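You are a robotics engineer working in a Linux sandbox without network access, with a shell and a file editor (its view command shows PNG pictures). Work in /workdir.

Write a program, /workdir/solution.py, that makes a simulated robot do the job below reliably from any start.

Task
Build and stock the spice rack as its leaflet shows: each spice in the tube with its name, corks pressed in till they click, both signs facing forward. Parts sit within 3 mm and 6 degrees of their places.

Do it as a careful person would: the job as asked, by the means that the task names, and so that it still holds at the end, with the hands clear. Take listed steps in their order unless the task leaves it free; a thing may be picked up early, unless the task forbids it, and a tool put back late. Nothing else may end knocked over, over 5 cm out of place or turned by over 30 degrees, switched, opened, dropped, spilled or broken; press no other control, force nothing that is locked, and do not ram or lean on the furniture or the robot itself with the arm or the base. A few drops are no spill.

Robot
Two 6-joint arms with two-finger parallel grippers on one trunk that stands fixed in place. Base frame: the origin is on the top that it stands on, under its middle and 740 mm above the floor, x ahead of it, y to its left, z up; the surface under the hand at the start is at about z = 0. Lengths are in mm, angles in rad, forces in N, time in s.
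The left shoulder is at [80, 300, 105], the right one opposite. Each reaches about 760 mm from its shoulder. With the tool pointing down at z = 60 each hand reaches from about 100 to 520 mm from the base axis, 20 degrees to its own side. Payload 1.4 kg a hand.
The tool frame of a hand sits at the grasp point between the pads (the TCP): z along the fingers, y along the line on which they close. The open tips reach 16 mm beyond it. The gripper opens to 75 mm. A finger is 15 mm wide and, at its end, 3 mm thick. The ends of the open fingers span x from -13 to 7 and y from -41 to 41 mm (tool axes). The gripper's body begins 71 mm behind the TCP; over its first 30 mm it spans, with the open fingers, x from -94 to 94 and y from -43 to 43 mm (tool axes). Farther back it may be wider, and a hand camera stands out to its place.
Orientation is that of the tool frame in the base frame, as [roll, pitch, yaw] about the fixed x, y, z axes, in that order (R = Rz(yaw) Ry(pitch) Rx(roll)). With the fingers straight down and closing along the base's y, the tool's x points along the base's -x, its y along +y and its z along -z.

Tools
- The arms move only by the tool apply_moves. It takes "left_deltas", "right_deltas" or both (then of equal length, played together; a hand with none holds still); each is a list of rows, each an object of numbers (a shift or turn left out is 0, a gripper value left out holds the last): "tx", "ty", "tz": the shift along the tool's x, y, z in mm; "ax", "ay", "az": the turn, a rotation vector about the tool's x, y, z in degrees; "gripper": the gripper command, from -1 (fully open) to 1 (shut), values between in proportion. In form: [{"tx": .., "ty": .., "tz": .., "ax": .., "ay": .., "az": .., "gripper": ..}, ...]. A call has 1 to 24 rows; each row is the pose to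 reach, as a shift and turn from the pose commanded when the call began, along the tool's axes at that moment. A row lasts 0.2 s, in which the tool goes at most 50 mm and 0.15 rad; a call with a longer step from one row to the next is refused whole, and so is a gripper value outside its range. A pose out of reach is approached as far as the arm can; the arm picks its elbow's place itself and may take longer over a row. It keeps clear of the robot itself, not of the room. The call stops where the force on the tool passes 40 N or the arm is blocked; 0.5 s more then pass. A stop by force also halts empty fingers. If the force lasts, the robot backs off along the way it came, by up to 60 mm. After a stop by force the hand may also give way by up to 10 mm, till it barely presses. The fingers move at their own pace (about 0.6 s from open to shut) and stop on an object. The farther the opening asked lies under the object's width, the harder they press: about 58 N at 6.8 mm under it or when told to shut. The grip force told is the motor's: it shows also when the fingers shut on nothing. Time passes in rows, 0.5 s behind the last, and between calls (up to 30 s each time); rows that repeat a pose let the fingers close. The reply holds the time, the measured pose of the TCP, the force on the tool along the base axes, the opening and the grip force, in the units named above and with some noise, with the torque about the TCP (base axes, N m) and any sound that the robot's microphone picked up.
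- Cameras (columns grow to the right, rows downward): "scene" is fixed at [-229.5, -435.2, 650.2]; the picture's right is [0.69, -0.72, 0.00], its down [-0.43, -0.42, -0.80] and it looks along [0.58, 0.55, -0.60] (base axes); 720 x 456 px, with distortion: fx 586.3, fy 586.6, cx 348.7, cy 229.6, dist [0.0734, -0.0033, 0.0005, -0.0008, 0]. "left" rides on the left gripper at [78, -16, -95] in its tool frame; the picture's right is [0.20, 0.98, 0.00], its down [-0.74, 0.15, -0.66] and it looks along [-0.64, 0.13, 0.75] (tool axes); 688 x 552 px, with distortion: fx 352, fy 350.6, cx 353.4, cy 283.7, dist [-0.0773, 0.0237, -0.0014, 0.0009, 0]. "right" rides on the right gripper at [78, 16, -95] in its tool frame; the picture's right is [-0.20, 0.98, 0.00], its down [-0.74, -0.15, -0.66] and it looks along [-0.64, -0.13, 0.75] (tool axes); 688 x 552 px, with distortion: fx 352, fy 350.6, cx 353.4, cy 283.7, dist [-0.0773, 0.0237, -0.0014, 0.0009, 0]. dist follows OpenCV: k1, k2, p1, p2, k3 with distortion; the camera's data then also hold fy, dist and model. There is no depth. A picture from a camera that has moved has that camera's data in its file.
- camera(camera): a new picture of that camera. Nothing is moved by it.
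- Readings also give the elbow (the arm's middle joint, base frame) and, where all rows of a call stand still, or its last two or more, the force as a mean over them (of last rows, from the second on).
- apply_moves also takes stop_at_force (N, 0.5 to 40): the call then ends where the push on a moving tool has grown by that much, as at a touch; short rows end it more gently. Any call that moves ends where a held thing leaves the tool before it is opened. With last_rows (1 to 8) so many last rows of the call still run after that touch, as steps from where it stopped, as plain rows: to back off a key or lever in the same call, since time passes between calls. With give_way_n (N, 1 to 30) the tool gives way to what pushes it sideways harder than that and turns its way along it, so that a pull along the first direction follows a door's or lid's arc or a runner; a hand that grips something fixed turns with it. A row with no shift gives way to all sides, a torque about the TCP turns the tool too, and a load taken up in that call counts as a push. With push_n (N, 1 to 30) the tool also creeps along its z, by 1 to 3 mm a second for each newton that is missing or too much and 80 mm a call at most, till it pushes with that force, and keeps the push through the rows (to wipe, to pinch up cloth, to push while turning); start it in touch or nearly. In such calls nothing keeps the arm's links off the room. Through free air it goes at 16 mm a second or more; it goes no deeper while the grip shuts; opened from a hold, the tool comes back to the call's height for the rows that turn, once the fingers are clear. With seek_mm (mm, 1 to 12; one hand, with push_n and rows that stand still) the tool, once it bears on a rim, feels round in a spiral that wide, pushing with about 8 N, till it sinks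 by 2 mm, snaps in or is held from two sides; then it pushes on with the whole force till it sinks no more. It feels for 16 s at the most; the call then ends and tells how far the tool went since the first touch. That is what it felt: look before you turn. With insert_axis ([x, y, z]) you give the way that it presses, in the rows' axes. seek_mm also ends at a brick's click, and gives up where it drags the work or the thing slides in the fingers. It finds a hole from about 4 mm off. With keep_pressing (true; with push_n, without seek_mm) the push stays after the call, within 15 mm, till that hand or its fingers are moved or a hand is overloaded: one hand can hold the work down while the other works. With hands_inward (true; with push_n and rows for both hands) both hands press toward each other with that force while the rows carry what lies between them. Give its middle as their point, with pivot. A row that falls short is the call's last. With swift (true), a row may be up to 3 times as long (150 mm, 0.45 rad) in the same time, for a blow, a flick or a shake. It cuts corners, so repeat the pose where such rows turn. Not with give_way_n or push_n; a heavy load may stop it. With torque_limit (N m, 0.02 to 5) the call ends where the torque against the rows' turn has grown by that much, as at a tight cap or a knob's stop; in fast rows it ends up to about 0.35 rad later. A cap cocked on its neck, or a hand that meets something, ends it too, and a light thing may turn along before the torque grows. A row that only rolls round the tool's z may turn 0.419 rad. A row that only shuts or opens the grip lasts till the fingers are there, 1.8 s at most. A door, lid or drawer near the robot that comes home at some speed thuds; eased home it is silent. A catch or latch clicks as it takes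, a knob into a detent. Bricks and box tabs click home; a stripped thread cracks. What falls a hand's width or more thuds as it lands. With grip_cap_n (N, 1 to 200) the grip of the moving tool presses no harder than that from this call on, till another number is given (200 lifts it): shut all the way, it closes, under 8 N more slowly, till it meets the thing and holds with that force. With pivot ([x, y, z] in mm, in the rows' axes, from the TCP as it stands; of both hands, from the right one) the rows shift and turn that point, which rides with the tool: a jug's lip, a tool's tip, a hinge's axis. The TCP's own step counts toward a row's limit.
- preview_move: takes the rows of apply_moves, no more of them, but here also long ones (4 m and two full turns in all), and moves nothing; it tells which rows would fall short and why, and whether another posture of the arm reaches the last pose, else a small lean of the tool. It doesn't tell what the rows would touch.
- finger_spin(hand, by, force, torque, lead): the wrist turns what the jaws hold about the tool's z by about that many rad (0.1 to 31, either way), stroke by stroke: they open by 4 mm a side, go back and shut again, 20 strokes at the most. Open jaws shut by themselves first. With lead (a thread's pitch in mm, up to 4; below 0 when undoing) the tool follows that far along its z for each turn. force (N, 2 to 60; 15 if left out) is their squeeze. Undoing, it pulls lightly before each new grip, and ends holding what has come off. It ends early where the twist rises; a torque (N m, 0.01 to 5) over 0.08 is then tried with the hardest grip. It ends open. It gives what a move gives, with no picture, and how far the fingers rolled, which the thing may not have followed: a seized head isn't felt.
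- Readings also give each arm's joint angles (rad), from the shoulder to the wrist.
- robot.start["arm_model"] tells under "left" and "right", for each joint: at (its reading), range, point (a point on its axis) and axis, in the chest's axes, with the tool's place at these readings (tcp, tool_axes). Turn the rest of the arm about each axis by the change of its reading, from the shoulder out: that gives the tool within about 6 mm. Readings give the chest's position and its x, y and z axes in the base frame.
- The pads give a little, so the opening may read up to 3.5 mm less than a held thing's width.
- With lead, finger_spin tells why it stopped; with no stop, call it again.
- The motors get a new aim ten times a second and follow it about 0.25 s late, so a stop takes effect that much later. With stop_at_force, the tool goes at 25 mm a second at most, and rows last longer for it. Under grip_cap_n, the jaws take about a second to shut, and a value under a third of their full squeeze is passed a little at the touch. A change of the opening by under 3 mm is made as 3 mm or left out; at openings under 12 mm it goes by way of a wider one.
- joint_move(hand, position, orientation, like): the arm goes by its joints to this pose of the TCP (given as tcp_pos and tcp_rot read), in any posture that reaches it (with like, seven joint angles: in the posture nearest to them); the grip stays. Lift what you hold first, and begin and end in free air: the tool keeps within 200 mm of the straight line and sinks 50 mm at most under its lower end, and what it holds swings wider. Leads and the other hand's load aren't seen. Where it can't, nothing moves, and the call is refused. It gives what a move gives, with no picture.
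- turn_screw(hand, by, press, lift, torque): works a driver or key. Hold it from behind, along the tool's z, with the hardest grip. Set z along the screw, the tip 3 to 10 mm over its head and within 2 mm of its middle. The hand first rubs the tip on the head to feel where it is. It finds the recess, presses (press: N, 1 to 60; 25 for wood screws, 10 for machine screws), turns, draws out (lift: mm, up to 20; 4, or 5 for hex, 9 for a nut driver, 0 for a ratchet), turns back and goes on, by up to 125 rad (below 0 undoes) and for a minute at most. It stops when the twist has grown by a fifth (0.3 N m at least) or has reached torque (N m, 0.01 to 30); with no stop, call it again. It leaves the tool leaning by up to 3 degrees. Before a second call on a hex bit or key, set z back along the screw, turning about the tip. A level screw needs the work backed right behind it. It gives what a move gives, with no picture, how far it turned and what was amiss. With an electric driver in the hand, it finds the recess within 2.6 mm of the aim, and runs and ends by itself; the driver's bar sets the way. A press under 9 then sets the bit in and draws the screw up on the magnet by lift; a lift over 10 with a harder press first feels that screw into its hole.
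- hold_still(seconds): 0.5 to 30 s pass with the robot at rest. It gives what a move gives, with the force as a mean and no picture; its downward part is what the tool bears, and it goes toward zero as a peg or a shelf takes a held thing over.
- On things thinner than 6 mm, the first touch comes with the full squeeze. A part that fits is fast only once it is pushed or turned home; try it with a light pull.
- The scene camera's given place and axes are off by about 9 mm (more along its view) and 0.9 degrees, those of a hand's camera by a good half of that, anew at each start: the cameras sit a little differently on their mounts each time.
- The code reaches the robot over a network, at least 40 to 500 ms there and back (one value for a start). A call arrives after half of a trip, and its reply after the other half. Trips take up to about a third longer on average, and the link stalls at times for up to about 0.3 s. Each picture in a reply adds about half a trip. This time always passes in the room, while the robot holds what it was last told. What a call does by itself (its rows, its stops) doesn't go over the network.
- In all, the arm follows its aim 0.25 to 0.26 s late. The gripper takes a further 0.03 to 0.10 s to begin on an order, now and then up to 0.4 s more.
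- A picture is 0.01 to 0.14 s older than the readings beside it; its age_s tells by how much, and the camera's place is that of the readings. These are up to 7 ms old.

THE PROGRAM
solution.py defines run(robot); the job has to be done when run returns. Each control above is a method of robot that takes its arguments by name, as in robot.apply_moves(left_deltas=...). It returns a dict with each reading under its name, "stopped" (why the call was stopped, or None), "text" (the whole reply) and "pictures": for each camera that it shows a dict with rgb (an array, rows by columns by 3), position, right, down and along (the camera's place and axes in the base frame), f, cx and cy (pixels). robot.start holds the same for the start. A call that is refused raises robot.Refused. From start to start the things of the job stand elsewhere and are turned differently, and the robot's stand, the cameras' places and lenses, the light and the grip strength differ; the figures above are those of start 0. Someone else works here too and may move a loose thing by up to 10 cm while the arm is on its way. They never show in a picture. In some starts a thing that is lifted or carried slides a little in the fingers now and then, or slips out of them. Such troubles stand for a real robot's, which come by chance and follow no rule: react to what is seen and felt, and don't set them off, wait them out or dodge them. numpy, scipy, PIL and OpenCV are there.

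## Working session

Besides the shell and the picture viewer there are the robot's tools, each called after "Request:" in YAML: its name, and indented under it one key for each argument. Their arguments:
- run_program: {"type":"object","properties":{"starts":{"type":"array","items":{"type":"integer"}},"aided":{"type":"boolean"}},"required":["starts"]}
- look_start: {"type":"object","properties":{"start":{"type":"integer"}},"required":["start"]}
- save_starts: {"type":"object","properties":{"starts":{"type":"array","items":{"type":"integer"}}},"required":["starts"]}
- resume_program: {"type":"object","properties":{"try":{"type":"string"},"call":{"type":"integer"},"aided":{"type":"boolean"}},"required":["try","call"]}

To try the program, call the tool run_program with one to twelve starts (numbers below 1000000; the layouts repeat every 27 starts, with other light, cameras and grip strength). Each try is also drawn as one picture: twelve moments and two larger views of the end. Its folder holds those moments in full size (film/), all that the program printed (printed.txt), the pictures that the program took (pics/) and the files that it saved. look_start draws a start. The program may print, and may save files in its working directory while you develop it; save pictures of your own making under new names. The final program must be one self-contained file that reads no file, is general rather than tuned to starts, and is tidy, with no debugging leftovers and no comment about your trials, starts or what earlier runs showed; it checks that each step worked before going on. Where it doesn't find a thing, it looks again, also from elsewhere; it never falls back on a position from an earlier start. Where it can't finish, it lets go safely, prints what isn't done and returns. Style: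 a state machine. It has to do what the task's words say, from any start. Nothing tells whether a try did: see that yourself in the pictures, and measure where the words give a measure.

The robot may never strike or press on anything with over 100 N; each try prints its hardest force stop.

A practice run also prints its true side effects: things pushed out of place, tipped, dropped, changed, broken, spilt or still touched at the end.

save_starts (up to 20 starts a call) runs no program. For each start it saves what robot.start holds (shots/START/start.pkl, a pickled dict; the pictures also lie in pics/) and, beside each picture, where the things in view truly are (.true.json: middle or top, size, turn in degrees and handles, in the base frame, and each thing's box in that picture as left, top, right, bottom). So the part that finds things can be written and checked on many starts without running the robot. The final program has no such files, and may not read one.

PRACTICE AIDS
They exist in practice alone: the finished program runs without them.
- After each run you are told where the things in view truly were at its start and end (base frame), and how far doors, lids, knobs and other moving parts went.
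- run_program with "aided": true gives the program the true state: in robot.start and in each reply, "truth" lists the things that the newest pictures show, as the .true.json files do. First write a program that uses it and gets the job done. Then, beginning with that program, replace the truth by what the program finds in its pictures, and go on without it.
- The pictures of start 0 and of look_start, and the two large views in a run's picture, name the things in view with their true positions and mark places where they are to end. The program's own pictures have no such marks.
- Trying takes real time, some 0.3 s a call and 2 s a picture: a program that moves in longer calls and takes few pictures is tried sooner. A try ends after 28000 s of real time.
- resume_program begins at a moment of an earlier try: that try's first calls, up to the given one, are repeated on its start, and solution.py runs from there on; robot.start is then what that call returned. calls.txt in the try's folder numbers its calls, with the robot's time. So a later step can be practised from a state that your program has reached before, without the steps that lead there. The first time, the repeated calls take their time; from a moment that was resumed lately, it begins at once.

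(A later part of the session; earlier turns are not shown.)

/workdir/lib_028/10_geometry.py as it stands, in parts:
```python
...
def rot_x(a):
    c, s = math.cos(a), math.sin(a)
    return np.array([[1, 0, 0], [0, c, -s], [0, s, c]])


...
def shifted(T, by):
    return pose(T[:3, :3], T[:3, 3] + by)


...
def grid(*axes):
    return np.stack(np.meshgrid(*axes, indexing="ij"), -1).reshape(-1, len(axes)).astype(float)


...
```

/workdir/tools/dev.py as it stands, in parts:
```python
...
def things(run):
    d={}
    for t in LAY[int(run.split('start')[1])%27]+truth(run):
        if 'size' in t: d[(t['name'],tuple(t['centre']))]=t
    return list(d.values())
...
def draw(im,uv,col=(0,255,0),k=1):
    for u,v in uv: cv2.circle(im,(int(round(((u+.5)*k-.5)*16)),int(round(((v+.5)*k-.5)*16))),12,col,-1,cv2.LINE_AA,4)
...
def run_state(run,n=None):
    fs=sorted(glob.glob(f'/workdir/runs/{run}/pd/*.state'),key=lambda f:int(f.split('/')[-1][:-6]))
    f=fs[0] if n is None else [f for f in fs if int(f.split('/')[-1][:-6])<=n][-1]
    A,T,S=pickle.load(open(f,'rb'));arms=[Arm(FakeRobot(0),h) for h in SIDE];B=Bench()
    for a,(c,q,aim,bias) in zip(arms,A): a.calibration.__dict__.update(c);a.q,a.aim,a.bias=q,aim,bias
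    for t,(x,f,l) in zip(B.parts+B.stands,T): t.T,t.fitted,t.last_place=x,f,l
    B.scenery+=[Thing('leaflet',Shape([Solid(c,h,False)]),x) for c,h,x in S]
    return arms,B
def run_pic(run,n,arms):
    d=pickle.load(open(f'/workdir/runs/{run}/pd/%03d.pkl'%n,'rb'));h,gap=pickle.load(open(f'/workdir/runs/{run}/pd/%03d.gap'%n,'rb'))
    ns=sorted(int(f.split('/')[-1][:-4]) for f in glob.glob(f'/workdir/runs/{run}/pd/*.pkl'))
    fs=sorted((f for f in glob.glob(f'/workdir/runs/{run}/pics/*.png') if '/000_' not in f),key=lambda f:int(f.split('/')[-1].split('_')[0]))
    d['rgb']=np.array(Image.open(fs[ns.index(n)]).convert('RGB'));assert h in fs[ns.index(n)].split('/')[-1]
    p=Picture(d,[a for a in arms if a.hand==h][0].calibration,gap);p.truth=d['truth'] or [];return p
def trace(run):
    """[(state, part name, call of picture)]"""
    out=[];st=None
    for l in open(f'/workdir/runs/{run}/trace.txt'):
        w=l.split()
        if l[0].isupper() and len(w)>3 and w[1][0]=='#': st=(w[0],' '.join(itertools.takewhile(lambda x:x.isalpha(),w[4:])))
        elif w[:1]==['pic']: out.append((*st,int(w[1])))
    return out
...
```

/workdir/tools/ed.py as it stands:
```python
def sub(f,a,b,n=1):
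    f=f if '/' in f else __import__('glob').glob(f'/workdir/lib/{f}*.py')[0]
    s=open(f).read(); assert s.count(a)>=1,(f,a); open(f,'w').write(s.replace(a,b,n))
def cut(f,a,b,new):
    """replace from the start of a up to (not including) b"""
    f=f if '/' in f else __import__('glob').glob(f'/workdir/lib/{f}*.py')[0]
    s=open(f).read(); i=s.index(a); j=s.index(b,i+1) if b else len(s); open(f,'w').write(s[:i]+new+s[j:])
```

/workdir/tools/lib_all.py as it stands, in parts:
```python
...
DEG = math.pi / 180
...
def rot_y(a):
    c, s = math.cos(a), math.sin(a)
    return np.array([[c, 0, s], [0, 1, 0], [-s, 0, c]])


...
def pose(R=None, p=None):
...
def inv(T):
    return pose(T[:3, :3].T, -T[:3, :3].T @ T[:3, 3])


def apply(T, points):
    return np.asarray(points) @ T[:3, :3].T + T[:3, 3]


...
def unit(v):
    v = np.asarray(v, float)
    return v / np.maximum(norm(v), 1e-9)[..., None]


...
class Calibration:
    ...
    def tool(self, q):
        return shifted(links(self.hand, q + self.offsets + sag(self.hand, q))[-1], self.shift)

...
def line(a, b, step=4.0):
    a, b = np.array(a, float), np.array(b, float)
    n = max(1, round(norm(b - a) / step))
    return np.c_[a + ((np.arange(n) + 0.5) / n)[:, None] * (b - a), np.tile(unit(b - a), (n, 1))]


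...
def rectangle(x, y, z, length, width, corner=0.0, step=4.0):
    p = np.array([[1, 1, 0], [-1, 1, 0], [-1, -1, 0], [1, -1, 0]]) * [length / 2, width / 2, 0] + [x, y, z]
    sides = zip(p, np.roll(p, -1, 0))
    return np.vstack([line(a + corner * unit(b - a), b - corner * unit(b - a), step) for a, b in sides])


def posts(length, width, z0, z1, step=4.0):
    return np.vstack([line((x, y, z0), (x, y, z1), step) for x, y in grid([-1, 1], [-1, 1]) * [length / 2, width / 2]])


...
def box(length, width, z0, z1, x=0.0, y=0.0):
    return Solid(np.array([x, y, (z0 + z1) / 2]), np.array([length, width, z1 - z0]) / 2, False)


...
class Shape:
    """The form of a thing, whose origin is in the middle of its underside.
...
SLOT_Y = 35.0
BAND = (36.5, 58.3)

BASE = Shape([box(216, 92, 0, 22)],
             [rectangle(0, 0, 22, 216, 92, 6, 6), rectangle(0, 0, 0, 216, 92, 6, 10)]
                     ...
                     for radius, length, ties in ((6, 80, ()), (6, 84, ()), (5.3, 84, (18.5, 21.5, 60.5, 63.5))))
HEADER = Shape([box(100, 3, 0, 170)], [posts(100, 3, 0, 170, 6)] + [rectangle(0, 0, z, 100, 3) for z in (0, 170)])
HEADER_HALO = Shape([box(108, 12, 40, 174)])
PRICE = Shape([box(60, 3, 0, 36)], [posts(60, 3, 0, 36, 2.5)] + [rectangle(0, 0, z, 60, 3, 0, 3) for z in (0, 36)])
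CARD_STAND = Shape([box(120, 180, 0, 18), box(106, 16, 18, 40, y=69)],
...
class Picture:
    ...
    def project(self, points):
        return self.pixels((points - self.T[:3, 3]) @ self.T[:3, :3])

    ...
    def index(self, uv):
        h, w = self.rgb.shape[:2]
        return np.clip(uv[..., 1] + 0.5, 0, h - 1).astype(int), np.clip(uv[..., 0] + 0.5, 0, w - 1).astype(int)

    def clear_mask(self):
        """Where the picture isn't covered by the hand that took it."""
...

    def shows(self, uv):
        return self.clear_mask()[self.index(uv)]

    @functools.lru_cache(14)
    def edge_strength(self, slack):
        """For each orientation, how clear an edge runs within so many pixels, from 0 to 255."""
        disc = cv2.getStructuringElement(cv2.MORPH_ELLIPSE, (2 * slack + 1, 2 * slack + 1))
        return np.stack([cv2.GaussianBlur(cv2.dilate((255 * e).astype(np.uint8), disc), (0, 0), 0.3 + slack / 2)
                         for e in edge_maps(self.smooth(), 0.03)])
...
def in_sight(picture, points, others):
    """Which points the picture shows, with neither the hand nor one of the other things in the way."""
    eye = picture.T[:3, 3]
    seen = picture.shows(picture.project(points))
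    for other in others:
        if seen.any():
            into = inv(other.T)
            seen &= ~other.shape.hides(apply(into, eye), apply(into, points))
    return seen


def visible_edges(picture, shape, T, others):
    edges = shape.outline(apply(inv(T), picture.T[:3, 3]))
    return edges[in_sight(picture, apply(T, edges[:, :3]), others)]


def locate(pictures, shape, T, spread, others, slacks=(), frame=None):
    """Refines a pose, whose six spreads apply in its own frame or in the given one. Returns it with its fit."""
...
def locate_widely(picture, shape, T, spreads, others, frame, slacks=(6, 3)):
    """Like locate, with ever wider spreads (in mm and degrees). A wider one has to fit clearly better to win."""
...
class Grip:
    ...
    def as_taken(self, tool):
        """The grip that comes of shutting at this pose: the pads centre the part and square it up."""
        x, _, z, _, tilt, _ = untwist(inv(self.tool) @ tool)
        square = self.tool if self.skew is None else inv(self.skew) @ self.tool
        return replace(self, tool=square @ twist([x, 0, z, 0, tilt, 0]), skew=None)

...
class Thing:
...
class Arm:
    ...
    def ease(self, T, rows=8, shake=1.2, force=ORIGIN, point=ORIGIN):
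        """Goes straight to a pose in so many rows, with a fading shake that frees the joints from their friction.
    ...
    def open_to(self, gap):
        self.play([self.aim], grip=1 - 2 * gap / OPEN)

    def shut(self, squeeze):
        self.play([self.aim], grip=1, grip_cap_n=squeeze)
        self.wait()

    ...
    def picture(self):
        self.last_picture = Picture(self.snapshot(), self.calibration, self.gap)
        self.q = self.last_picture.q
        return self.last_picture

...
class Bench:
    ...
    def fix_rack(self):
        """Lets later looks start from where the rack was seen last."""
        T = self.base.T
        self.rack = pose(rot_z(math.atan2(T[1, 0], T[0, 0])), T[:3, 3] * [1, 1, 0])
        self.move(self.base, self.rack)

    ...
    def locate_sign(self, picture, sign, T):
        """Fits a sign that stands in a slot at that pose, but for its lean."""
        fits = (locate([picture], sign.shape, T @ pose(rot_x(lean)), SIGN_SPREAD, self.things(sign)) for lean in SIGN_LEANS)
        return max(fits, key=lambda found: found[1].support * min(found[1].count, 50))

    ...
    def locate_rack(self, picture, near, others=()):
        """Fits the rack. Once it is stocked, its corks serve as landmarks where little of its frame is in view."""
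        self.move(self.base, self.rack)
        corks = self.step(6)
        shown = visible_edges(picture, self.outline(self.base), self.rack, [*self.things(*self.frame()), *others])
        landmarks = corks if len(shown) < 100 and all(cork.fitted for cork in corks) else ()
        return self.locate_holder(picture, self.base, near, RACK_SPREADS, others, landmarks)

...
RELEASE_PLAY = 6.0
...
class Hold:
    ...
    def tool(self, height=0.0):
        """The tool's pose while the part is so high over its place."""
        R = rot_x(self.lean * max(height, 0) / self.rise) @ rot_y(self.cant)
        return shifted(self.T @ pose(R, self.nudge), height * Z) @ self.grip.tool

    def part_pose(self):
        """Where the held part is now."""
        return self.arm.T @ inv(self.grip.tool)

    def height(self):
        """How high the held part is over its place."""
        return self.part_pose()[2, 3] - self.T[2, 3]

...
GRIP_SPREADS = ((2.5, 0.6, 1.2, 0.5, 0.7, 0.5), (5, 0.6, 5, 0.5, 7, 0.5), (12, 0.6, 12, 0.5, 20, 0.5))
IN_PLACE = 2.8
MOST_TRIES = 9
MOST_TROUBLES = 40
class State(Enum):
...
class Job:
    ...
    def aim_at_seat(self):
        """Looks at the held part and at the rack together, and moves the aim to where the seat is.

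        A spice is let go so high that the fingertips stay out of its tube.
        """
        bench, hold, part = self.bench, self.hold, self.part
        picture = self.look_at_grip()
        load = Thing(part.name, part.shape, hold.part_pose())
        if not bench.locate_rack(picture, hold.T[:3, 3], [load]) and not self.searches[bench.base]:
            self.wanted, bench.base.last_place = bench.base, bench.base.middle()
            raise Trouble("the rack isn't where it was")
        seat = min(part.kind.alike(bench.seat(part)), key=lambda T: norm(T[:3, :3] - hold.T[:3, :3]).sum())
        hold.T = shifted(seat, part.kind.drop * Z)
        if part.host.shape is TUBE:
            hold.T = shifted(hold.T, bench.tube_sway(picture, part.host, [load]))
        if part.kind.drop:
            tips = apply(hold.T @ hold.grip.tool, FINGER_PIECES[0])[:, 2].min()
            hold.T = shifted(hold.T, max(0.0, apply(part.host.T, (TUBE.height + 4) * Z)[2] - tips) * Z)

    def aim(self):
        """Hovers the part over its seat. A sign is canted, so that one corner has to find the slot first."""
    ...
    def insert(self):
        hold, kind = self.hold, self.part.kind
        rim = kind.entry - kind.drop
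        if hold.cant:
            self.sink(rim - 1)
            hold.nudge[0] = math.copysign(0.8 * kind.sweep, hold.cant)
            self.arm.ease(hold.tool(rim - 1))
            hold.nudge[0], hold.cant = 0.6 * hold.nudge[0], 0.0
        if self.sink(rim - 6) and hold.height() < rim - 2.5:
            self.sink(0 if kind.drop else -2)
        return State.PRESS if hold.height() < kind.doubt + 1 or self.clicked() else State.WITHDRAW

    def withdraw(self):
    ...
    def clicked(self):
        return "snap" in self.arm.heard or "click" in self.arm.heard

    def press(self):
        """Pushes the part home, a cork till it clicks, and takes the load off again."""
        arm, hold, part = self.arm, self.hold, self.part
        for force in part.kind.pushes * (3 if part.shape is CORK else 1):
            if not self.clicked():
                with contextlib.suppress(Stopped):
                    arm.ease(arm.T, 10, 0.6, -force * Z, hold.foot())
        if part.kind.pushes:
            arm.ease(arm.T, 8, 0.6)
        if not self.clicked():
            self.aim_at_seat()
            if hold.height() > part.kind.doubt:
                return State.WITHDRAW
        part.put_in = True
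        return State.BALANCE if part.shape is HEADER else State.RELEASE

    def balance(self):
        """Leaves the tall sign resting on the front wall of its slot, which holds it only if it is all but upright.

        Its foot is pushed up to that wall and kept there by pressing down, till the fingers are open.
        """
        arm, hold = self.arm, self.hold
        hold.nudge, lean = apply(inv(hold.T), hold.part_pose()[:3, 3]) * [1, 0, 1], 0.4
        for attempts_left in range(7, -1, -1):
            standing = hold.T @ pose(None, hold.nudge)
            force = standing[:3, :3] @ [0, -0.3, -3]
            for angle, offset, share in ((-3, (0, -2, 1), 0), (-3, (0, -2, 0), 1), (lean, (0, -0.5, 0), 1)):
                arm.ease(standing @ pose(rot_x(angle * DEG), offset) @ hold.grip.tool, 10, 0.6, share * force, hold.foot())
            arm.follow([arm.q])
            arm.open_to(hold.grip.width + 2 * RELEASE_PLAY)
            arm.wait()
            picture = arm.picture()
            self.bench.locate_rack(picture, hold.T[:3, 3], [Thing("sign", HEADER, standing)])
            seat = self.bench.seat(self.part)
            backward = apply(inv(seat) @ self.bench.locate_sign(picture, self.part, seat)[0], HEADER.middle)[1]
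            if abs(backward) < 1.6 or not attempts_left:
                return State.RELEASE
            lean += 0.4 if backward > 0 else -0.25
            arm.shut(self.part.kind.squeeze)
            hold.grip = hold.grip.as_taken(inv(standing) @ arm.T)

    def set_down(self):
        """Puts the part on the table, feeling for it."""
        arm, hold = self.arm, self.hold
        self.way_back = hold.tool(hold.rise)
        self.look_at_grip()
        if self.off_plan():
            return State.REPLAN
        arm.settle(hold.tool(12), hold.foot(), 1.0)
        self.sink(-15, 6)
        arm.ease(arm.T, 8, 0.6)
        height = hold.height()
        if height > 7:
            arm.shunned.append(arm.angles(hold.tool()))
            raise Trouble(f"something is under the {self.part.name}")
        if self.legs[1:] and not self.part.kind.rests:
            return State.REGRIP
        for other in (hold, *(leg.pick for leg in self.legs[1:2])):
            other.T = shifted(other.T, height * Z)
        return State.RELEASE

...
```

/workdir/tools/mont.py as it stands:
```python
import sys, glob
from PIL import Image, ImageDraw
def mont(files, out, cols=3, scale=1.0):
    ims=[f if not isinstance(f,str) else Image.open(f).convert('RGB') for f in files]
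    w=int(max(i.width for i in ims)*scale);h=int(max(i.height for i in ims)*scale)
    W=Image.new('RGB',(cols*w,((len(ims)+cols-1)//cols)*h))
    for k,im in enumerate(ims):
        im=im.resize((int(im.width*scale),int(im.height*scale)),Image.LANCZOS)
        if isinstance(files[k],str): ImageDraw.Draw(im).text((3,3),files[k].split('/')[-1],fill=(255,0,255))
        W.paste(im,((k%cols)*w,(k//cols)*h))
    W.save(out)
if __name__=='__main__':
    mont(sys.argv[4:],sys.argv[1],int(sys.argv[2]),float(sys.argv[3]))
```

```bash
cd /workdir; cat > /tmp/e.py <<'E'
from ed import *
sub('40','''    def shows(self, uv):
        return self.clear_mask()[self.index(uv)]
''','''    def shows(self, uv):
        return self.clear_mask()[self.index(uv)]

    def before_hand(self, points, uv):
        """Which of the points, with their pixels, lie between the camera and the hand."""
        inside = ((uv > 5) & (uv < np.array(self.rgb.shape[1::-1]) - 6)).all(-1)
        return inside & (apply(self.calibration.mount @ inv(self.T), points)[..., 0] > 8)
''')
sub('40','''    eye = picture.T[:3, 3]
    seen = picture.shows(picture.project(points))
''','''    eye, uv = picture.T[:3, 3], picture.project(points)
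    seen = picture.shows(uv) | picture.before_hand(points, uv)
''')
sub('30','''HEADER = Shape([box(100, 3, 0, 170)], [posts(100, 3, 0, 170, 6)] + [rectangle(0, 0, z, 100, 3) for z in (0, 170)])''',
'''HEADER = Shape([box(100, 3, 0, 170)],
               [posts(100, 3, 0, 170, 6), rectangle(0, 0, 0, 100, 3), rectangle(0, 0, 170, 100, 3, 0, 2.5),
                line((-50, -1.5, HEADLINE_Z), (50, -1.5, HEADLINE_Z), 2)])''')
sub('30','''BAND = (36.5, 58.3)
''','''BAND = (36.5, 58.3)
HEADLINE_Z = 127.6
''')
E
tools/py /tmp/e.py; cat > /tmp/a.py <<'E'
from dev import *
ims=[]
for run in sys.argv[1:]:
    run,*pick=run.split(':')
    ns=[t[2] for t in trace(run) if t[0]=='AIM' and 'header' in t[1]]
    if not ns: continue
    n=int(pick[0]) if pick else ns[-1]
    arms,B=run_state(run,n);B.fix_rack();h=B.parts[-1];h.T=None
    p=run_pic(run,n,arms);tool=p.calibration.tool(p.q)
    t=[t for t in p.truth if t['name']=='header sign']
    if not t: continue
    # start from the true centre, upright but square to the fingers
    y=tool[:3,1]*np.sign(tool[:3,1]@B.rack[:3,1]);x=unit(np.cross(y,Z));best=None
    for c in (0,6,-6):
        R=np.c_[x,y,np.cross(x,y)]@rot_y(c*DEG);T=pose(R,np.array(t[0]['centre'])-85*R[:,2])
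        T[:3,3]+=y*(y@(tool[:3,3]-T[:3,3]))
        G,f=locate_widely(p,HEADER,T,[(4,.6,4,.5,2,.5)],B.things(),tool,(8,4,2))
        if best is None or f.support>best[1].support: best=G,f
    G,f=best;out=[]
    for dx,dz in((0,0),(0,3),(0,-3),(0,6),(0,-6),(0,10),(0,-10),(5,5)):
        T,g=locate_widely(p,HEADER,G@pose(None,(dx,0,dz)),GRIP_SPREADS,B.things(),tool,(4,2))
        e=(inv(G)@T)[:3,3];out.append('%.0f,%.0f'%(e[0],e[2]))
    print(run,n,'tilt%.0f eye_y%.0f'%(np.degrees(np.arccos(-tool[2,2])),apply(inv(G),p.T[:3,3])[1]),'%.2f %d sdz%.1f'%(f.support,f.count,4*np.sqrt(np.linalg.inv(f.information)[2,2])),*out)
    im=p.rgb.copy();draw(im,p.project(apply(G,visible_edges(p,HEADER,G,B.things())[:,:3])))
    Image.fromarray(im[::-1,::-1][:,230:460]).save(f'/tmp/h_{run}_{n}.png')
E
rm -f /tmp/h_*; tools/par /tmp/a.py 028_start{94,95,84,124,117,102,98,112} 026_start{86,87,104,82,83} 024_start{57,65,74,72} 029_start117:102 029_start117:200 029_start95; python - <<'E'
from PIL import Image;import glob
fs=[f for f in sorted(glob.glob('/tmp/h_*')) if any(k in f for k in('t94','t95','t84','t124','t86','t87','t65','t74','t104','t117'))][:12]
W=Image.new('RGB',(230*6,552*2));print([f[7:-4] for f in fs])
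for k,f in enumerate(fs): W.paste(Image.open(f),(230*(k%6),552*(k//6)))
W.save('/workdir/view/a.png')
E
```

```text
Traceback (most recent call last):
  File "/tmp/a.py", line 9, in <module>
    p=run_pic(run,n,arms);tool=p.calibration.tool(p.q)
  File "/workdir/tools/dev.py", line 177, in run_pic
    d=pickle.load(open(f'/workdir/runs/{run}/pd/%03d.pkl'%n,'rb'));h,gap=pickle.load(open(f'/workdir/runs/{run}/pd/%03d.gap'%n,'rb'))
                  ~~~~^^^^^^^^^^^^^^^^^^^^^^^^^^^^^^^^^^^^^^^^^^^
FileNotFoundError: [Errno 2] No such file or directory: '/workdir/runs/029_start117/pd/200.pkl'
024_start65 512 tilt70 eye_y-18 0.84 64 sdz1.5 -0,0 -0,0 -0,0 -1,0 -0,0 -1,10 -0,-6 -0,0
024_start72 674 tilt49 eye_y-19 0.78 79 sdz2.5 0,-1 1,1 -1,-2 2,3 -2,-4 3,6 -3,-6 4,4
024_start57 571 tilt2 eye_y14 0.82 75 sdz1.1 0,0 0,2 -0,-2 1,3 0,0 -0,1 0,0 2,3
024_start74 558 tilt29 eye_y14 0.92 72 sdz2.3 -0,0 -1,3 1,-2 -1,5 1,-5 -2,8 0,-2 -0,3
026_start86 633 tilt10 eye_y14 0.96 79 sdz1.0 0,0 -0,2 0,-1 0,5 0,-0 -0,1 0,-0 0,3
026_start104 518 tilt0 eye_y-18 0.83 106 sdz1.0 0,0 1,1 -1,-2 2,3 0,0 1,1 -0,-0 1,2
026_start83 656 tilt40 eye_y-20 0.84 82 sdz0.7 0,0 -0,0 1,-0 -3,1 3,-1 0,0 2,-8 1,0
026_start87 564 tilt30 eye_y14 0.76 55 sdz1.2 -0,0 1,0 -0,-0 1,5 -0,-5 0,10 1,-0 -1,1
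026_start82 537 tilt40 eye_y-10 0.85 74 sdz1.1 -0,0 -0,1 0,-0 -3,2 2,-2 -6,14 -1,-1 1,0
028_start94 650 tilt50 eye_y-16 0.88 97 sdz0.9 1,-0 -1,0 2,-0 -2,1 3,-1 1,0 6,-1 2,-0
028_start84 607 tilt1 eye_y13 0.88 75 sdz0.9 0,0 0,1 0,-1 1,3 1,-0 1,8 1,-0 1,0
028_start117 566 tilt60 eye_y-18 0.88 72 sdz1.6 -0,0 0,-0 -1,0 -1,0 -0,-5 -0,9 -2,-5 0,0
028_start98 926 tilt51 eye_y-15 0.88 76 sdz0.5 -0,0 1,0 -2,-0 2,1 -2,-5 1,8 -3,-5 -0,0
028_start95 515 tilt10 eye_y11 0.80 91 sdz1.5 -0,0 -0,2 -0,-2 -0,5 -0,0 0,9 -0,-0 0,4
028_start124 509 tilt0 eye_y-10 0.85 107 sdz1.1 -0,0 1,1 -1,-2 0,1 -0,-0 -1,10 -1,-1 1,3
028_start102 547 tilt60 eye_y-19 0.91 68 sdz1.4 0,0 -1,-0 1,0 -0,8 -1,-6 -1,8 0,-6 2,0
028_start112 629 tilt60 eye_y-19 0.90 71 sdz1.6 -0,0 0,0 -1,0 -0,8 1,-6 -0,9 -0,-6 4,7
029_start117 102 tilt60 eye_y-18 0.90 75 sdz1.6 -0,0 0,-0 -1,0 -0,8 -1,0 0,8 -2,-5 0,0
029_start95 625 tilt6 eye_y11 0.67 101 sdz1.5 0,0 0,2 0,0 2,4 0,-0 1,10 6,-3 2,4
['024_start65_512', '024_start74_558', '026_start104_518', '026_start86_633', '026_start87_564', '028_start117_566', '028_start124_509', '028_start84_607', '028_start94_650', '028_start95_515', '029_start117_102', '029_start95_625']
```

```bash
cd /workdir; python - <<'E'
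s=open('/tmp/a.py').read()
s=s.replace("T,g=locate_widely(p,HEADER,G@pose(None,(dx,0,dz)),GRIP_SPREADS,B.things(),tool,(4,2))",
"T0=locate_widely(p,HEADER,G@pose(None,(dx,0,dz)),GRIP_SPREADS,B.things(),tool,(4,2))[0]\n        fits=[(*locate([p],HEADER,T0@pose(None,s*Z),np.array([2,.6,2,.5*DEG,.7*DEG,.5*DEG]),B.things(),(),tool),s) for s in range(-12,13,3)];T=max(fits,key=lambda f:f[1].support-.004*abs(f[2]))[0]\n        if not dz: prof=' '.join('%d'%(100*f[1].support) for f in fits)")
s=s.replace(",*out)",",*out,'|',prof)")
open('/tmp/a.py','w').write(s)
E
tools/par /tmp/a.py 028_start{94,95,84,124,117,102,98,112} 026_start{86,87,104,82,83} 024_start{57,65,74,72} 029_start117:102 029_start95
```

```text
024_start65 512 tilt70 eye_y-18 0.84 64 sdz1.5 -1,0 -1,0 -1,0 -1,1 -1,0 -1,0 -0,0 -1,0 | 41 76 77 62 83 55 69 67 74
024_start72 674 tilt49 eye_y-19 0.78 79 sdz2.5 1,-1 1,-1 -0,-2 2,1 -2,-4 2,4 -5,8 4,4 | 70 69 70 79 79 77 49 47 79
024_start57 571 tilt2 eye_y14 0.82 75 sdz1.1 0,1 0,1 0,-1 -0,2 0,1 -0,1 0,0 1,2 | 55 62 56 54 84 64 67 64 70
024_start74 558 tilt29 eye_y14 0.92 72 sdz2.3 -0,3 -1,3 -0,3 -1,5 0,1 -1,5 -0,1 -0,3 | 41 39 84 91 93 95 46 42 45
026_start86 633 tilt10 eye_y14 0.96 79 sdz1.0 0,0 -0,1 0,-0 0,1 0,0 -0,1 0,0 -0,0 | 65 67 32 94 96 39 39 71 58
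026_start104 518 tilt0 eye_y-18 0.83 106 sdz1.0 0,0 1,1 -1,-1 2,2 0,0 1,1 0,0 1,2 | 52 55 64 82 82 64 62 56 59
026_start83 656 tilt40 eye_y-20 0.84 82 sdz0.7 0,0 0,0 1,-0 -3,1 4,-1 0,0 3,-8 1,0 | 50 57 77 79 85 62 71 58 67
026_start87 564 tilt30 eye_y14 0.76 55 sdz1.2 -0,0 0,0 -0,-0 1,6 -0,0 1,22 1,0 -1,1 | 60 61 62 68 77 72 71 72 69
026_start82 537 tilt40 eye_y-10 0.85 74 sdz1.1 0,0 0,0 -0,-0 -2,2 1,-0 -6,14 -1,-0 1,0 | 53 62 66 74 85 78 66 68 63
028_start94 650 tilt50 eye_y-16 0.88 97 sdz0.9 1,-0 -1,0 2,-0 -2,1 4,-1 2,-0 5,-1 2,-0 | 46 76 76 72 88 54 63 65 60
028_start84 607 tilt1 eye_y13 0.88 75 sdz0.9 0,0 0,1 1,-1 0,2 1,-0 1,1 1,-0 1,0 | 61 64 70 66 88 66 73 71 70
028_start117 566 tilt60 eye_y-18 0.88 72 sdz1.6 -0,0 0,0 -1,0 -1,0 -1,-5 -0,0 -2,-5 -0,0 | 45 45 86 55 88 69 69 75 74
028_start98 926 tilt51 eye_y-15 0.88 76 sdz0.5 -0,0 1,0 -3,-0 1,0 -2,-0 -0,0 -3,-0 -1,0 | 46 46 84 83 89 67 67 70 76
028_start95 515 tilt10 eye_y11 0.80 91 sdz1.5 -0,1 -1,2 -0,0 -1,2 -0,0 -1,5 -0,1 -0,3 | 66 51 50 78 80 81 57 55 70
028_start124 509 tilt0 eye_y-10 0.85 107 sdz1.1 0,0 1,1 -1,-1 0,0 -0,-0 -0,0 -0,-0 1,1 | 63 55 51 84 85 67 61 73 66
028_start102 547 tilt60 eye_y-19 0.91 68 sdz1.4 0,0 -1,-0 1,0 0,-5 -1,-6 -1,-5 0,-6 2,0 | 50 46 90 52 90 69 71 72 74
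028_start112 629 tilt60 eye_y-19 0.90 71 sdz1.6 -1,0 -0,0 -1,0 -1,0 1,-6 -1,0 -0,-6 3,-5 | 50 44 89 63 91 73 78 79 81
029_start95 625 tilt6 eye_y11 0.67 101 sdz1.5 0,0 0,2 0,1 1,3 0,0 0,1 7,-1 0,2 | 46 41 40 65 67 54 56 60 55
029_start117 102 tilt60 eye_y-18 0.90 75 sdz1.6 -1,0 0,0 -1,0 -1,0 -2,0 0,-0 -2,-5 -0,0 | 44 43 88 46 90 66 73 80 79
```

```bash
cd /workdir; python - <<'E'
s=open('/tmp/a.py').read()
a=s.index("    for dx,dz in");b=s.index("    print(run")
s=s[:a]+'''    def sup(z): return locate([p],HEADER,G@pose(None,z*Z),np.array([1.5,.6,1.2,.5*DEG,.7*DEG,.5*DEG]),B.things(),(),pose(G[:3,:3],tool[:3,3]))[1].support
    prof=''
    for o in(12,-12): out+=['%3d'%(100*(sup(e)-sup(e+o))) for e in(-2.5,-1,0,1,2.5)]+['|']
'''+s[b:]
open('/tmp/a.py','w').write(s)
E
tools/par /tmp/a.py 028_start{94,95,84,124,117,102,98,112} 026_start{86,87,104,82,83} 024_start{57,65,74,72} 029_start117:102 029_start95
```

```text
024_start65 512 tilt70 eye_y-18 0.84 64 sdz1.5  -1  13  10   8 -23 |  23  41  43  42  15 | | 
024_start72 674 tilt49 eye_y-19 0.78 79 sdz2.5  35  44   1  -2  -7 |   8   8  10   7   1 | | 
024_start57 571 tilt2 eye_y14 0.82 75 sdz1.1  13  10  14  17  -3 |  24  27  28  22   1 | | 
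024_start74 558 tilt29 eye_y14 0.92 72 sdz2.3  48  47  47  50  33 |  19  50  50  53  55 | | 
026_start86 633 tilt10 eye_y14 0.96 79 sdz1.0  23  22  35  42  40 |  27  29  30  29  26 | | 
026_start104 518 tilt0 eye_y-18 0.83 106 sdz1.0  23  25  23  25   7 |  21  32  29  28  10 | | 
026_start83 656 tilt40 eye_y-20 0.84 82 sdz0.7  11  15  16  16 -11 |  30  36  33  33   6 | | 
026_start87 564 tilt30 eye_y14 0.76 55 sdz1.2  -1   1   6   0   1 |   9  10  17   9  12 | | 
026_start82 537 tilt40 eye_y-10 0.85 74 sdz1.1   9  23  21  13   5 |  26  32  32  32  16 | | 
028_start94 650 tilt50 eye_y-16 0.88 97 sdz0.9  20  12  26  19 -17 |  37  39  41  40  12 | | 
028_start84 607 tilt1 eye_y13 0.88 75 sdz0.9  -2  18  18   1  -3 |   1  22  27   6   2 | | 
028_start117 566 tilt60 eye_y-18 0.88 72 sdz1.6 -19  13  14  10 -15 |  12  42  42  42  16 | | 
028_start98 926 tilt51 eye_y-15 0.88 76 sdz0.5 -15  14  12  15 -11 |   5  43  44  45  20 | | 
028_start95 515 tilt10 eye_y11 0.80 91 sdz1.5  22  10   9  10  12 |  10  12  15  30  28 | | 
028_start124 509 tilt0 eye_y-10 0.85 107 sdz1.1  10  18  17  35  13 |  28  22  22  22  12 | | 
028_start102 547 tilt60 eye_y-19 0.91 68 sdz1.4 -14 -15  16  20  -8 |   5   8  40  39  24 | | 
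028_start112 629 tilt60 eye_y-19 0.90 71 sdz1.6 -10  13  10  16  -8 |  20  37  39  39  22 | | 
029_start95 625 tilt6 eye_y11 0.67 101 sdz1.5   0   4  11   9  12 |  16  20  21  22  27 | | 
029_start117 102 tilt60 eye_y-18 0.90 75 sdz1.6 -26  12  12  11  -7 |   9  47  46  45  26 | | 
```

```bash
cd /workdir; cat > /tmp/e.py <<'E'
from ed import *
cut('90','''    def balance(self):''','''    def set_down(self):''','''    def gauge_sign(self, picture):
        """The tall sign can slide in the fingers all but unseen. Decides whether it stands in its slot or on the rim."""
        hold, T = self.hold, self.hold.part_pose()
        frame = pose(T[:3, :3], self.arm.T[:3, 3])
        options = []
        for slide in grid([0, self.part.kind.entry], np.linspace(-3, 3, 5)).sum(1) - hold.height():
            found, fit = locate([picture], HEADER, shifted(T, slide * Z), HELD_SIGN_SPREAD, self.bench.things(), (), frame)
            options.append((fit.support - 0.005 * abs(slide), found))
        hold.grip = replace(hold.grip, tool=inv(max(options, key=lambda option: option[0])[1]) @ self.arm.T)

    def balance(self):
        """Leaves the tall sign resting on the back wall of its slot, all but upright, and looks whether it stays so."""
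        arm, hold, part = self.arm, self.hold, self.part
        hold.nudge = apply(inv(hold.T), hold.part_pose()[:3, 3]) * [1, 0, 1]
        standing = hold.T @ pose(None, hold.nudge)
        hold.nudge[1] = 2.5
        for attempt, push in enumerate(TIPPING_PUSHES):
            if attempt:
                arm.shut(part.kind.squeeze)
                hold.grip = hold.grip.as_taken(inv(standing) @ arm.T)
            self.tip_back(standing, push)
            picture = arm.picture()
            self.bench.locate_rack(picture, hold.T[:3, 3], [Thing(part.name, HEADER, standing)])
            seat = self.bench.seat(part)
            if -1 < apply(inv(seat) @ self.bench.locate_sign(picture, part, seat)[0], HEADER.middle)[1] < 2.5:
                break
        return State.RELEASE

    def tip_back(self, standing, push):
        """Leans the sign forward to lever its foot to the back wall, lets go, and has one finger push it past the upright."""
        arm, hold = self.arm, self.hold
        arm.ease(standing @ pose(rot_x(3 * DEG), (0, 2, 0.5)) @ hold.grip.tool, 10, 0.6)
        arm.open_to(hold.grip.width + 2 * RELEASE_PLAY)
        for backward, rows in ((RELEASE_PLAY - 4, 6), (RELEASE_PLAY + push, 16), (hold.nudge[1], 8)):
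            arm.ease(standing @ pose(None, backward * Y) @ hold.grip.tool, rows, 0.3)

''')
sub('90','''        if not self.clicked():
            self.aim_at_seat()
            if hold.height() > part.kind.doubt:
''','''        if not self.clicked():
            picture = self.aim_at_seat()
            if part.shape is HEADER:
                self.gauge_sign(picture)
            if hold.height() > part.kind.doubt:
''')
sub('90','''        return State.PRESS if hold.height() < kind.doubt + 1 or self.clicked() else State.WITHDRAW
''','''        maybe_home = hold.height() < kind.doubt + 1 or self.clicked() or kind.shape is HEADER
        return State.PRESS if maybe_home else State.WITHDRAW
''')
sub('90','''        A spice is let go so high that the fingertips stay out of its tube.
''','''        A spice is let go so high that the fingertips stay out of its tube. Returns the picture.
''')
sub('90','''[2] - tips) * Z)
''','''[2] - tips) * Z)
        return picture
''')
sub('90','''IN_PLACE = 2.8
''','''HELD_SIGN_SPREAD = np.array([1.5, 0.6, 1.2, 0.5 * DEG, 0.7 * DEG, 0.5 * DEG])
TIPPING_PUSHES = (3.2, 3.8, 3.0, 4.4, 3.5, 2.6, 5.0, 4.0, 2.0, 3.2)
IN_PLACE = 2.8
''')
E
tools/py /tmp/e.py; grep -n "^X, Y\|^X,\|Y, Z" lib/10_geometry.py; cat tools/ed.py; grep -v -E "^    [a-z_:]+.* sup|   pic|follow lag" runs/028_start98/trace.txt | sed -n '/rail/,$p' | grep -E "^[A-Z]|plan|sight|TROUB" | sed -n 8,95p | cut -c1-130
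```

```text
29:X, Y, Z = np.eye(3)
def sub(f,a,b,n=1):
    f=f if '/' in f else __import__('glob').glob(f'/workdir/lib/{f}*.py')[0]
    s=open(f).read(); assert s.count(a)>=1,(f,a); open(f,'w').write(s.replace(a,b,n))
def cut(f,a,b,new):
    """replace from the start of a up to (not including) b"""
    f=f if '/' in f else __import__('glob').glob(f'/workdir/lib/{f}*.py')[0]
    s=open(f).read(); i=s.index(a); j=s.index(b,i+1) if b else len(s); open(f,'w').write(s[:i]+new+s[j:])
SEARCH #72 t145 r364 blue tube
   sightings blue tube 52@149,341,0(-4,-19)
   plan left upright l27(1.5,0.2) cpu59
REACH #88 t216 r410 left upright [342.1 -90.5   6. ]
GRASP #92 t231 r418 left upright
CARRY #102 t257 r429 left upright
AIM #103 t263 r433 left upright 0
RELEASE #113 t304 r461 left upright
CHECK #115 t309 r462 left upright
   plan right upright r27(0.4,1.5) cpu62
REACH #116 t309 r464 right upright [ 336.6 -146.3    6.3]
GRASP #120 t319 r469 right upright
CARRY #128 t334 r477 right upright
AIM #129 t339 r480 right upright 0
RELEASE #142 t396 r519 right upright
CHECK #144 t401 r521 right upright
   plan top rail l13(1.2,0.7) cpu65
REACH #145 t401 r523 top rail [255.1  83.6   0.9]
GRASP #150 t417 r530 top rail
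CARRY #159 t438 r540 top rail
AIM #160 t442 r542 top rail 0
RELEASE #172 t494 r577 top rail
CHECK #174 t498 r578 top rail
   plan red tube NONE cpu73
   plan blue tube NONE cpu78
   plan green tube r27(0.1,3.0) cpu84
REACH #177 t498 r602 green tube [173.6 166.5   1.4]
GRASP #183 t532 r609 green tube
CARRY #192 t553 r619 green tube
AIM #193 t558 r622 green tube 0
RELEASE #213 t655 r689 green tube
CHECK #215 t659 r691 green tube
   plan red tube NONE cpu90
   plan blue tube NONE cpu96
   plan red tube l14(4.0,3.3) cpu97
   plan blue tube NONE cpu97
   plan blue tube l0(2.5,0.2)|l20(0.1,3.0) cpu116
   plan red tube NONE cpu117
SEARCH #222 t659 r734 red tube
   sightings red tube 46@163,316,0(-58,-87)
SEARCH #237 t726 r757 blue tube
   sightings blue tube 
SEARCH #250 t765 r781 blue tube
   sightings blue tube 
SEARCH #263 t802 r802 blue tube
   sightings blue tube 
SEARCH #278 t845 r827 blue tube
   sightings blue tube 37@14,373,0(-10,-23)
   plan red tube r69(3.6,1.7) cpu145
REACH #295 t879 r852 red tube [163.2 316.2   0.6]
GRASP #300 t899 r862 red tube
CARRY #311 t931 r875 red tube
AIM #312 t937 r879 red tube 0
AIM #331 t1032 r954 red tube 1
AIM #346 t1105 r1022 red tube 2
RELEASE #365 t1196 r1092 red tube
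CHECK #367 t1201 r1094 red tube
   plan blue tube NONE cpu362
   plan blue tube NONE cpu367
   plan blue tube NONE cpu373
   plan blue tube NONE cpu378
   plan blue tube NONE cpu383
   plan blue tube NONE cpu389
SEARCH #370 t1201 r1415 blue tube
   sightings blue tube 
SEARCH #384 t1319 r1447 blue tube
   sightings blue tube 
SEARCH #397 t1359 r1470 blue tube
   sightings blue tube 46@561,363,0(0,-3)
   plan blue tube l35(3.0,3.0) cpu408
REACH #412 t1400 r1500 blue tube [561.4 363.9  -0. ]
  TROUBLE the blue tube has been moved
RECOVER #416 t1416 r1509 blue tube
   plan blue tube l35(3.0,3.0) cpu413
REACH #416 t1416 r1511 blue tube [535.6 361.7  -3.3]
GRASP #419 t1422 r1514 blue tube
CARRY #428 t1445 r1527 blue tube
AIM #429 t1450 r1530 blue tube 0
RELEASE #447 t1535 r1597 blue tube
CHECK #449 t1540 r1599 blue tube
   plan cinnamon l20(0.1,0.1) cpu416
REACH #450 t1540 r1600 cinnamon [428.  248.3   7.1]
GRASP #453 t1545 r1603 cinnamon
CARRY #463 t1571 r1614 cinnamon
AIM #464 t1575 r1616 cinnamon 0
RELEASE #478 t1638 r1656 cinnamon
CHECK #480 t1642 r1658 cinnamon
   plan vanilla l20(0.1,0.2) cpu418
```

```bash
cd /workdir; sed -n 190,200p tools/dev.py; sed -n 1,150p lib/65_find.py
```

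```text
def run_survey(run):
    """arms with mounts and the uncalibrated survey pictures of a dev run"""
    D=f'/workdir/runs/{run}';ns=sorted(int(f.split('/')[-1][:-4]) for f in glob.glob(D+'/pd/*.pkl'))
    fs=sorted((f for f in glob.glob(D+'/pics/*.png') if '/000_' not in f),key=lambda f:int(f.split('/')[-1].split('_')[0]))
    arms={h:Arm(FakeRobot(0),h) for h in SIDE};S=[];tr=[]
    for n,f in list(zip(ns,fs)):
        d=pickle.load(open(D+'/pd/%03d.pkl'%n,'rb'));d['rgb']=np.array(Image.open(f).convert('RGB'));h='left' if 'left' in f.split('/')[-1] else 'right'
        g=pickle.load(open(D+'/pd/%03d.gap'%n,'rb'))[1] if os.path.exists(D+'/pd/%03d.gap'%n) else None
        S.append((h,d,g));tr+=d['truth'] or []
        if sum(s[2] is not None for s in S)==24: break
    for h,a in arms.items():

# ---------------------------------------------------------------------------------------------
# Finding things
# ---------------------------------------------------------------------------------------------

CELL = 2.5


class Overview:
    """What a set of pictures shows of a patch of the table, in level layers."""

    def __init__(self, pictures, low, high):
        self.pictures = pictures
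        self.low = np.array(low, float)
        self.xy = np.stack(np.meshgrid(*(np.arange(a, b, CELL) for a, b in zip(low, high))), -1).astype(np.float32)
        self.layers = {}

    def views(self, z):
        """Each picture laid on the level at that height, with a weight for each cell."""
        points = self.points(z)
        for picture in self.pictures:
            uv = picture.project(points).astype(np.float32)
            weight = picture.shows(uv) * np.clip(2.5 - norm(points - picture.T[:3, 3]) / 300, 0, 1)
            if weight.any():
                soft = cv2.GaussianBlur(picture.rgb, (0, 0), 1.1).astype(np.float32)
                yield cv2.remap(soft, uv, None, cv2.INTER_LINEAR), cv2.erode(weight.astype(np.float32), None)

    def edges(self, z):
        """For each orientation, how well the pictures agree on an edge at that height, in hundredths."""
        if z not in self.layers:
            total, count = np.zeros((ORIENTATIONS, *self.xy.shape[:2]), np.float32), 0.5
            for image, weight in self.views(z):
                total += edge_maps(image, 0.05) * weight
                count = count + weight
            self.layers[z] = np.rint([e - cv2.GaussianBlur(e, (0, 0), 3) for e in 100 * total / count]).astype(np.int8)
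        return self.layers[z]

    def points(self, z):
        return np.dstack([self.xy, np.full(self.xy.shape[:2], z, np.float32)])

    def likeness(self, z):
        """How alike the pictures' patterns are at that height."""
        total = squares = weights = pairs = 0
        for image, weight in self.views(z):
            pattern = cv2.log(image + 20)
            pattern -= cv2.GaussianBlur(pattern, (0, 0), 2)
            power = cv2.transform(pattern * pattern, np.ones((1, 3)))
            gain = weight / np.sqrt(cv2.GaussianBlur(power, (0, 0), 2) + 0.04 ** 2)
            total, squares = total + pattern * gain[..., None], squares + power * gain ** 2
            weights, pairs = weights + weight, pairs + 2 * weights * weight
        return cv2.GaussianBlur(((total ** 2).sum(2) - squares) / (pairs + 6), (0, 0), 1.5)

    def heights(self):
        """The height of whatever stands on the table, where it is clear; elsewhere zero."""
        levels = np.arange(0, 151, 6, dtype=np.uint8)
        likeness = np.array([self.likeness(z) for z in levels])
        height = levels[likeness.argmax(0)]
        even = cv2.absdiff(height, cv2.medianBlur(height, 5)) <= 6
        patches, _ = ndimage.label(even & (height > 6) & (likeness.max(0) > np.maximum(0.27, likeness[0] + 0.1)))
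        return height * ((patches > 0) & (np.bincount(patches.ravel())[patches] >= 30))

    def coloured(self):
        """Where most pictures show something that is more strongly coloured than the table."""
        views = [(np.ptp(np.log(image + 20), axis=2), weight > 0) for image, weight in self.views(0)]
        usual = np.median(np.concatenate([depth[seen] for depth, seen in views]))
        return sum(((depth > usual + 0.25) - 0.6) * seen for depth, seen in views) > 0

    def matches(self, edges, turns, count, known):
        """The best places for level edge samples that known things leave free, as scores and poses on the table."""
        edges = edges[np.abs(edges[:, 5]) < 0.4]
        edges = edges[::len(edges) // 150 + 1]
        reach = norm(edges[:, :2]).max()
        pad = int(reach / CELL) + 2
        heights = 3 * np.rint(edges[:, 2] / 3)
        layers = {z: np.pad(self.edges(z), ((0, 0), (pad, pad), (pad, pad))) for z in set(heights)}
        h, w = self.xy.shape[:2]
        best, best_angle = np.zeros((h, w), np.int16), np.zeros((h, w))
        for angle in np.arange(0, 2 * math.pi / turns, 1.4 * CELL / reach):
            cells = np.rint(edges[:, :3] @ rot_z(angle).T / CELL).astype(int) + pad
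            ks = np.rint((np.arctan2(edges[:, 4], edges[:, 3]) + angle) * ORIENTATIONS / math.pi).astype(int) % ORIENTATIONS
            score = np.zeros_like(best)
            for (i, j, _), k, z in zip(cells, ks, heights):
                score += layers[z][k, j:j + h, i:i + w]
            best_angle[score > best] = angle
            best = np.maximum(best, score)
        peaks = np.argwhere((best == ndimage.maximum_filter(best, 9)) & (best > 0))
        for thing in known:
            peaks = peaks[thing.shape.distance(apply(inv(thing.T), self.points(5)[tuple(peaks.T)])) > 7]
        peaks = peaks[np.argsort(-best[tuple(peaks.T)])[:count]]
        return [(int(best[j, i]), pose(rot_z(best_angle[j, i]), (*self.xy[j, i], 0))) for j, i in peaks]


def best_views(pictures, shape, T, others, count=6):
    """The pictures of one hand that show most of a thing, and from nearest."""
    points = apply(T, shape.cloud[::len(shape.cloud) // 30 + 1])
    near = [p for p in pictures if p.shows(p.project(points)).any()]
    worth = {p: in_sight(p, points, others).mean() ** 2 / norm(p.T[:3, 3] - points.mean(0)) for p in near}
    good = sorted((p for p in near if worth[p] > 0.2 * max(worth.values())), key=worth.get, reverse=True)
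    return max(([p for p in good if p.hand == hand][:count] for hand in SIDE), key=lambda ps: sum(map(worth.get, ps[:3])))


def tint_at(pictures, shape, T, others, points=None):
    """The median colour of a thing's skin, as the logarithms of green and of blue over red."""
    points = shape.skin if points is None else points
    colours = [np.ones((1, 3))]
    for p in pictures:
        near_side = apply(T, points[~shape.blocks(apply(inv(T), p.T[:3, 3]), points, -0.05)])
        colours.append(sample(p.smooth(), p.project(near_side[in_sight(p, near_side, others)])))
    colour = np.log(np.vstack(colours) + 8)
    return np.median(colour[:, 1:] - colour[:, :1], 0)


@dataclass
class Sighting:
    T: np.ndarray
    middle: np.ndarray
    support: float
    in_view: bool
    tint: np.ndarray


def distinct(sightings):
    """The best sighting of each thing, the clearest first."""
    best = sorted(sightings, key=lambda seen: -seen.support)
    return [seen for n, seen in enumerate(best) if all(norm(seen.middle - other.middle) > 25 for other in best[:n])]


def stands_upright(T):
    return abs(T[2, 2]) > 0.99


def examine(pictures, shape, T, others, reach=3.0, rise=0.7):
    """Fits a thing that rests within about reach of a pose, and about rise of its height."""
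    views = best_views(pictures, shape, T, others)
    level = pose(None, apply(T, shape.middle))
    turning = 0 if shape.round and stands_upright(T) else reach / shape.radius
    T, fit = locate(views, shape, T, np.array([reach, reach, rise, 0, 0, turning]), others, (6, 3), level)
    support = fit.support * min(1.0, fit.count / 60)
    return Sighting(T, apply(T, shape.middle), support, fit.count >= 60, tint_at(views, shape, T, others))


def from_above(shape, rest):
    """The edge samples of a thing at rest, as seen from high over it."""
    edges = shape.outline(apply(inv(rest), 1e4 * Z + X))
    return np.c_[apply(rest, edges[:, :3]), edges[:, 3:] @ rest[:3, :3].T]


def find_leaflets(points, known):
    """The leaflets that lean back behind the work, as slabs through the features of their print."""
    points = points[(points[:, 2] > 25) & (norm(points[:, :2]) < 1100)]
```

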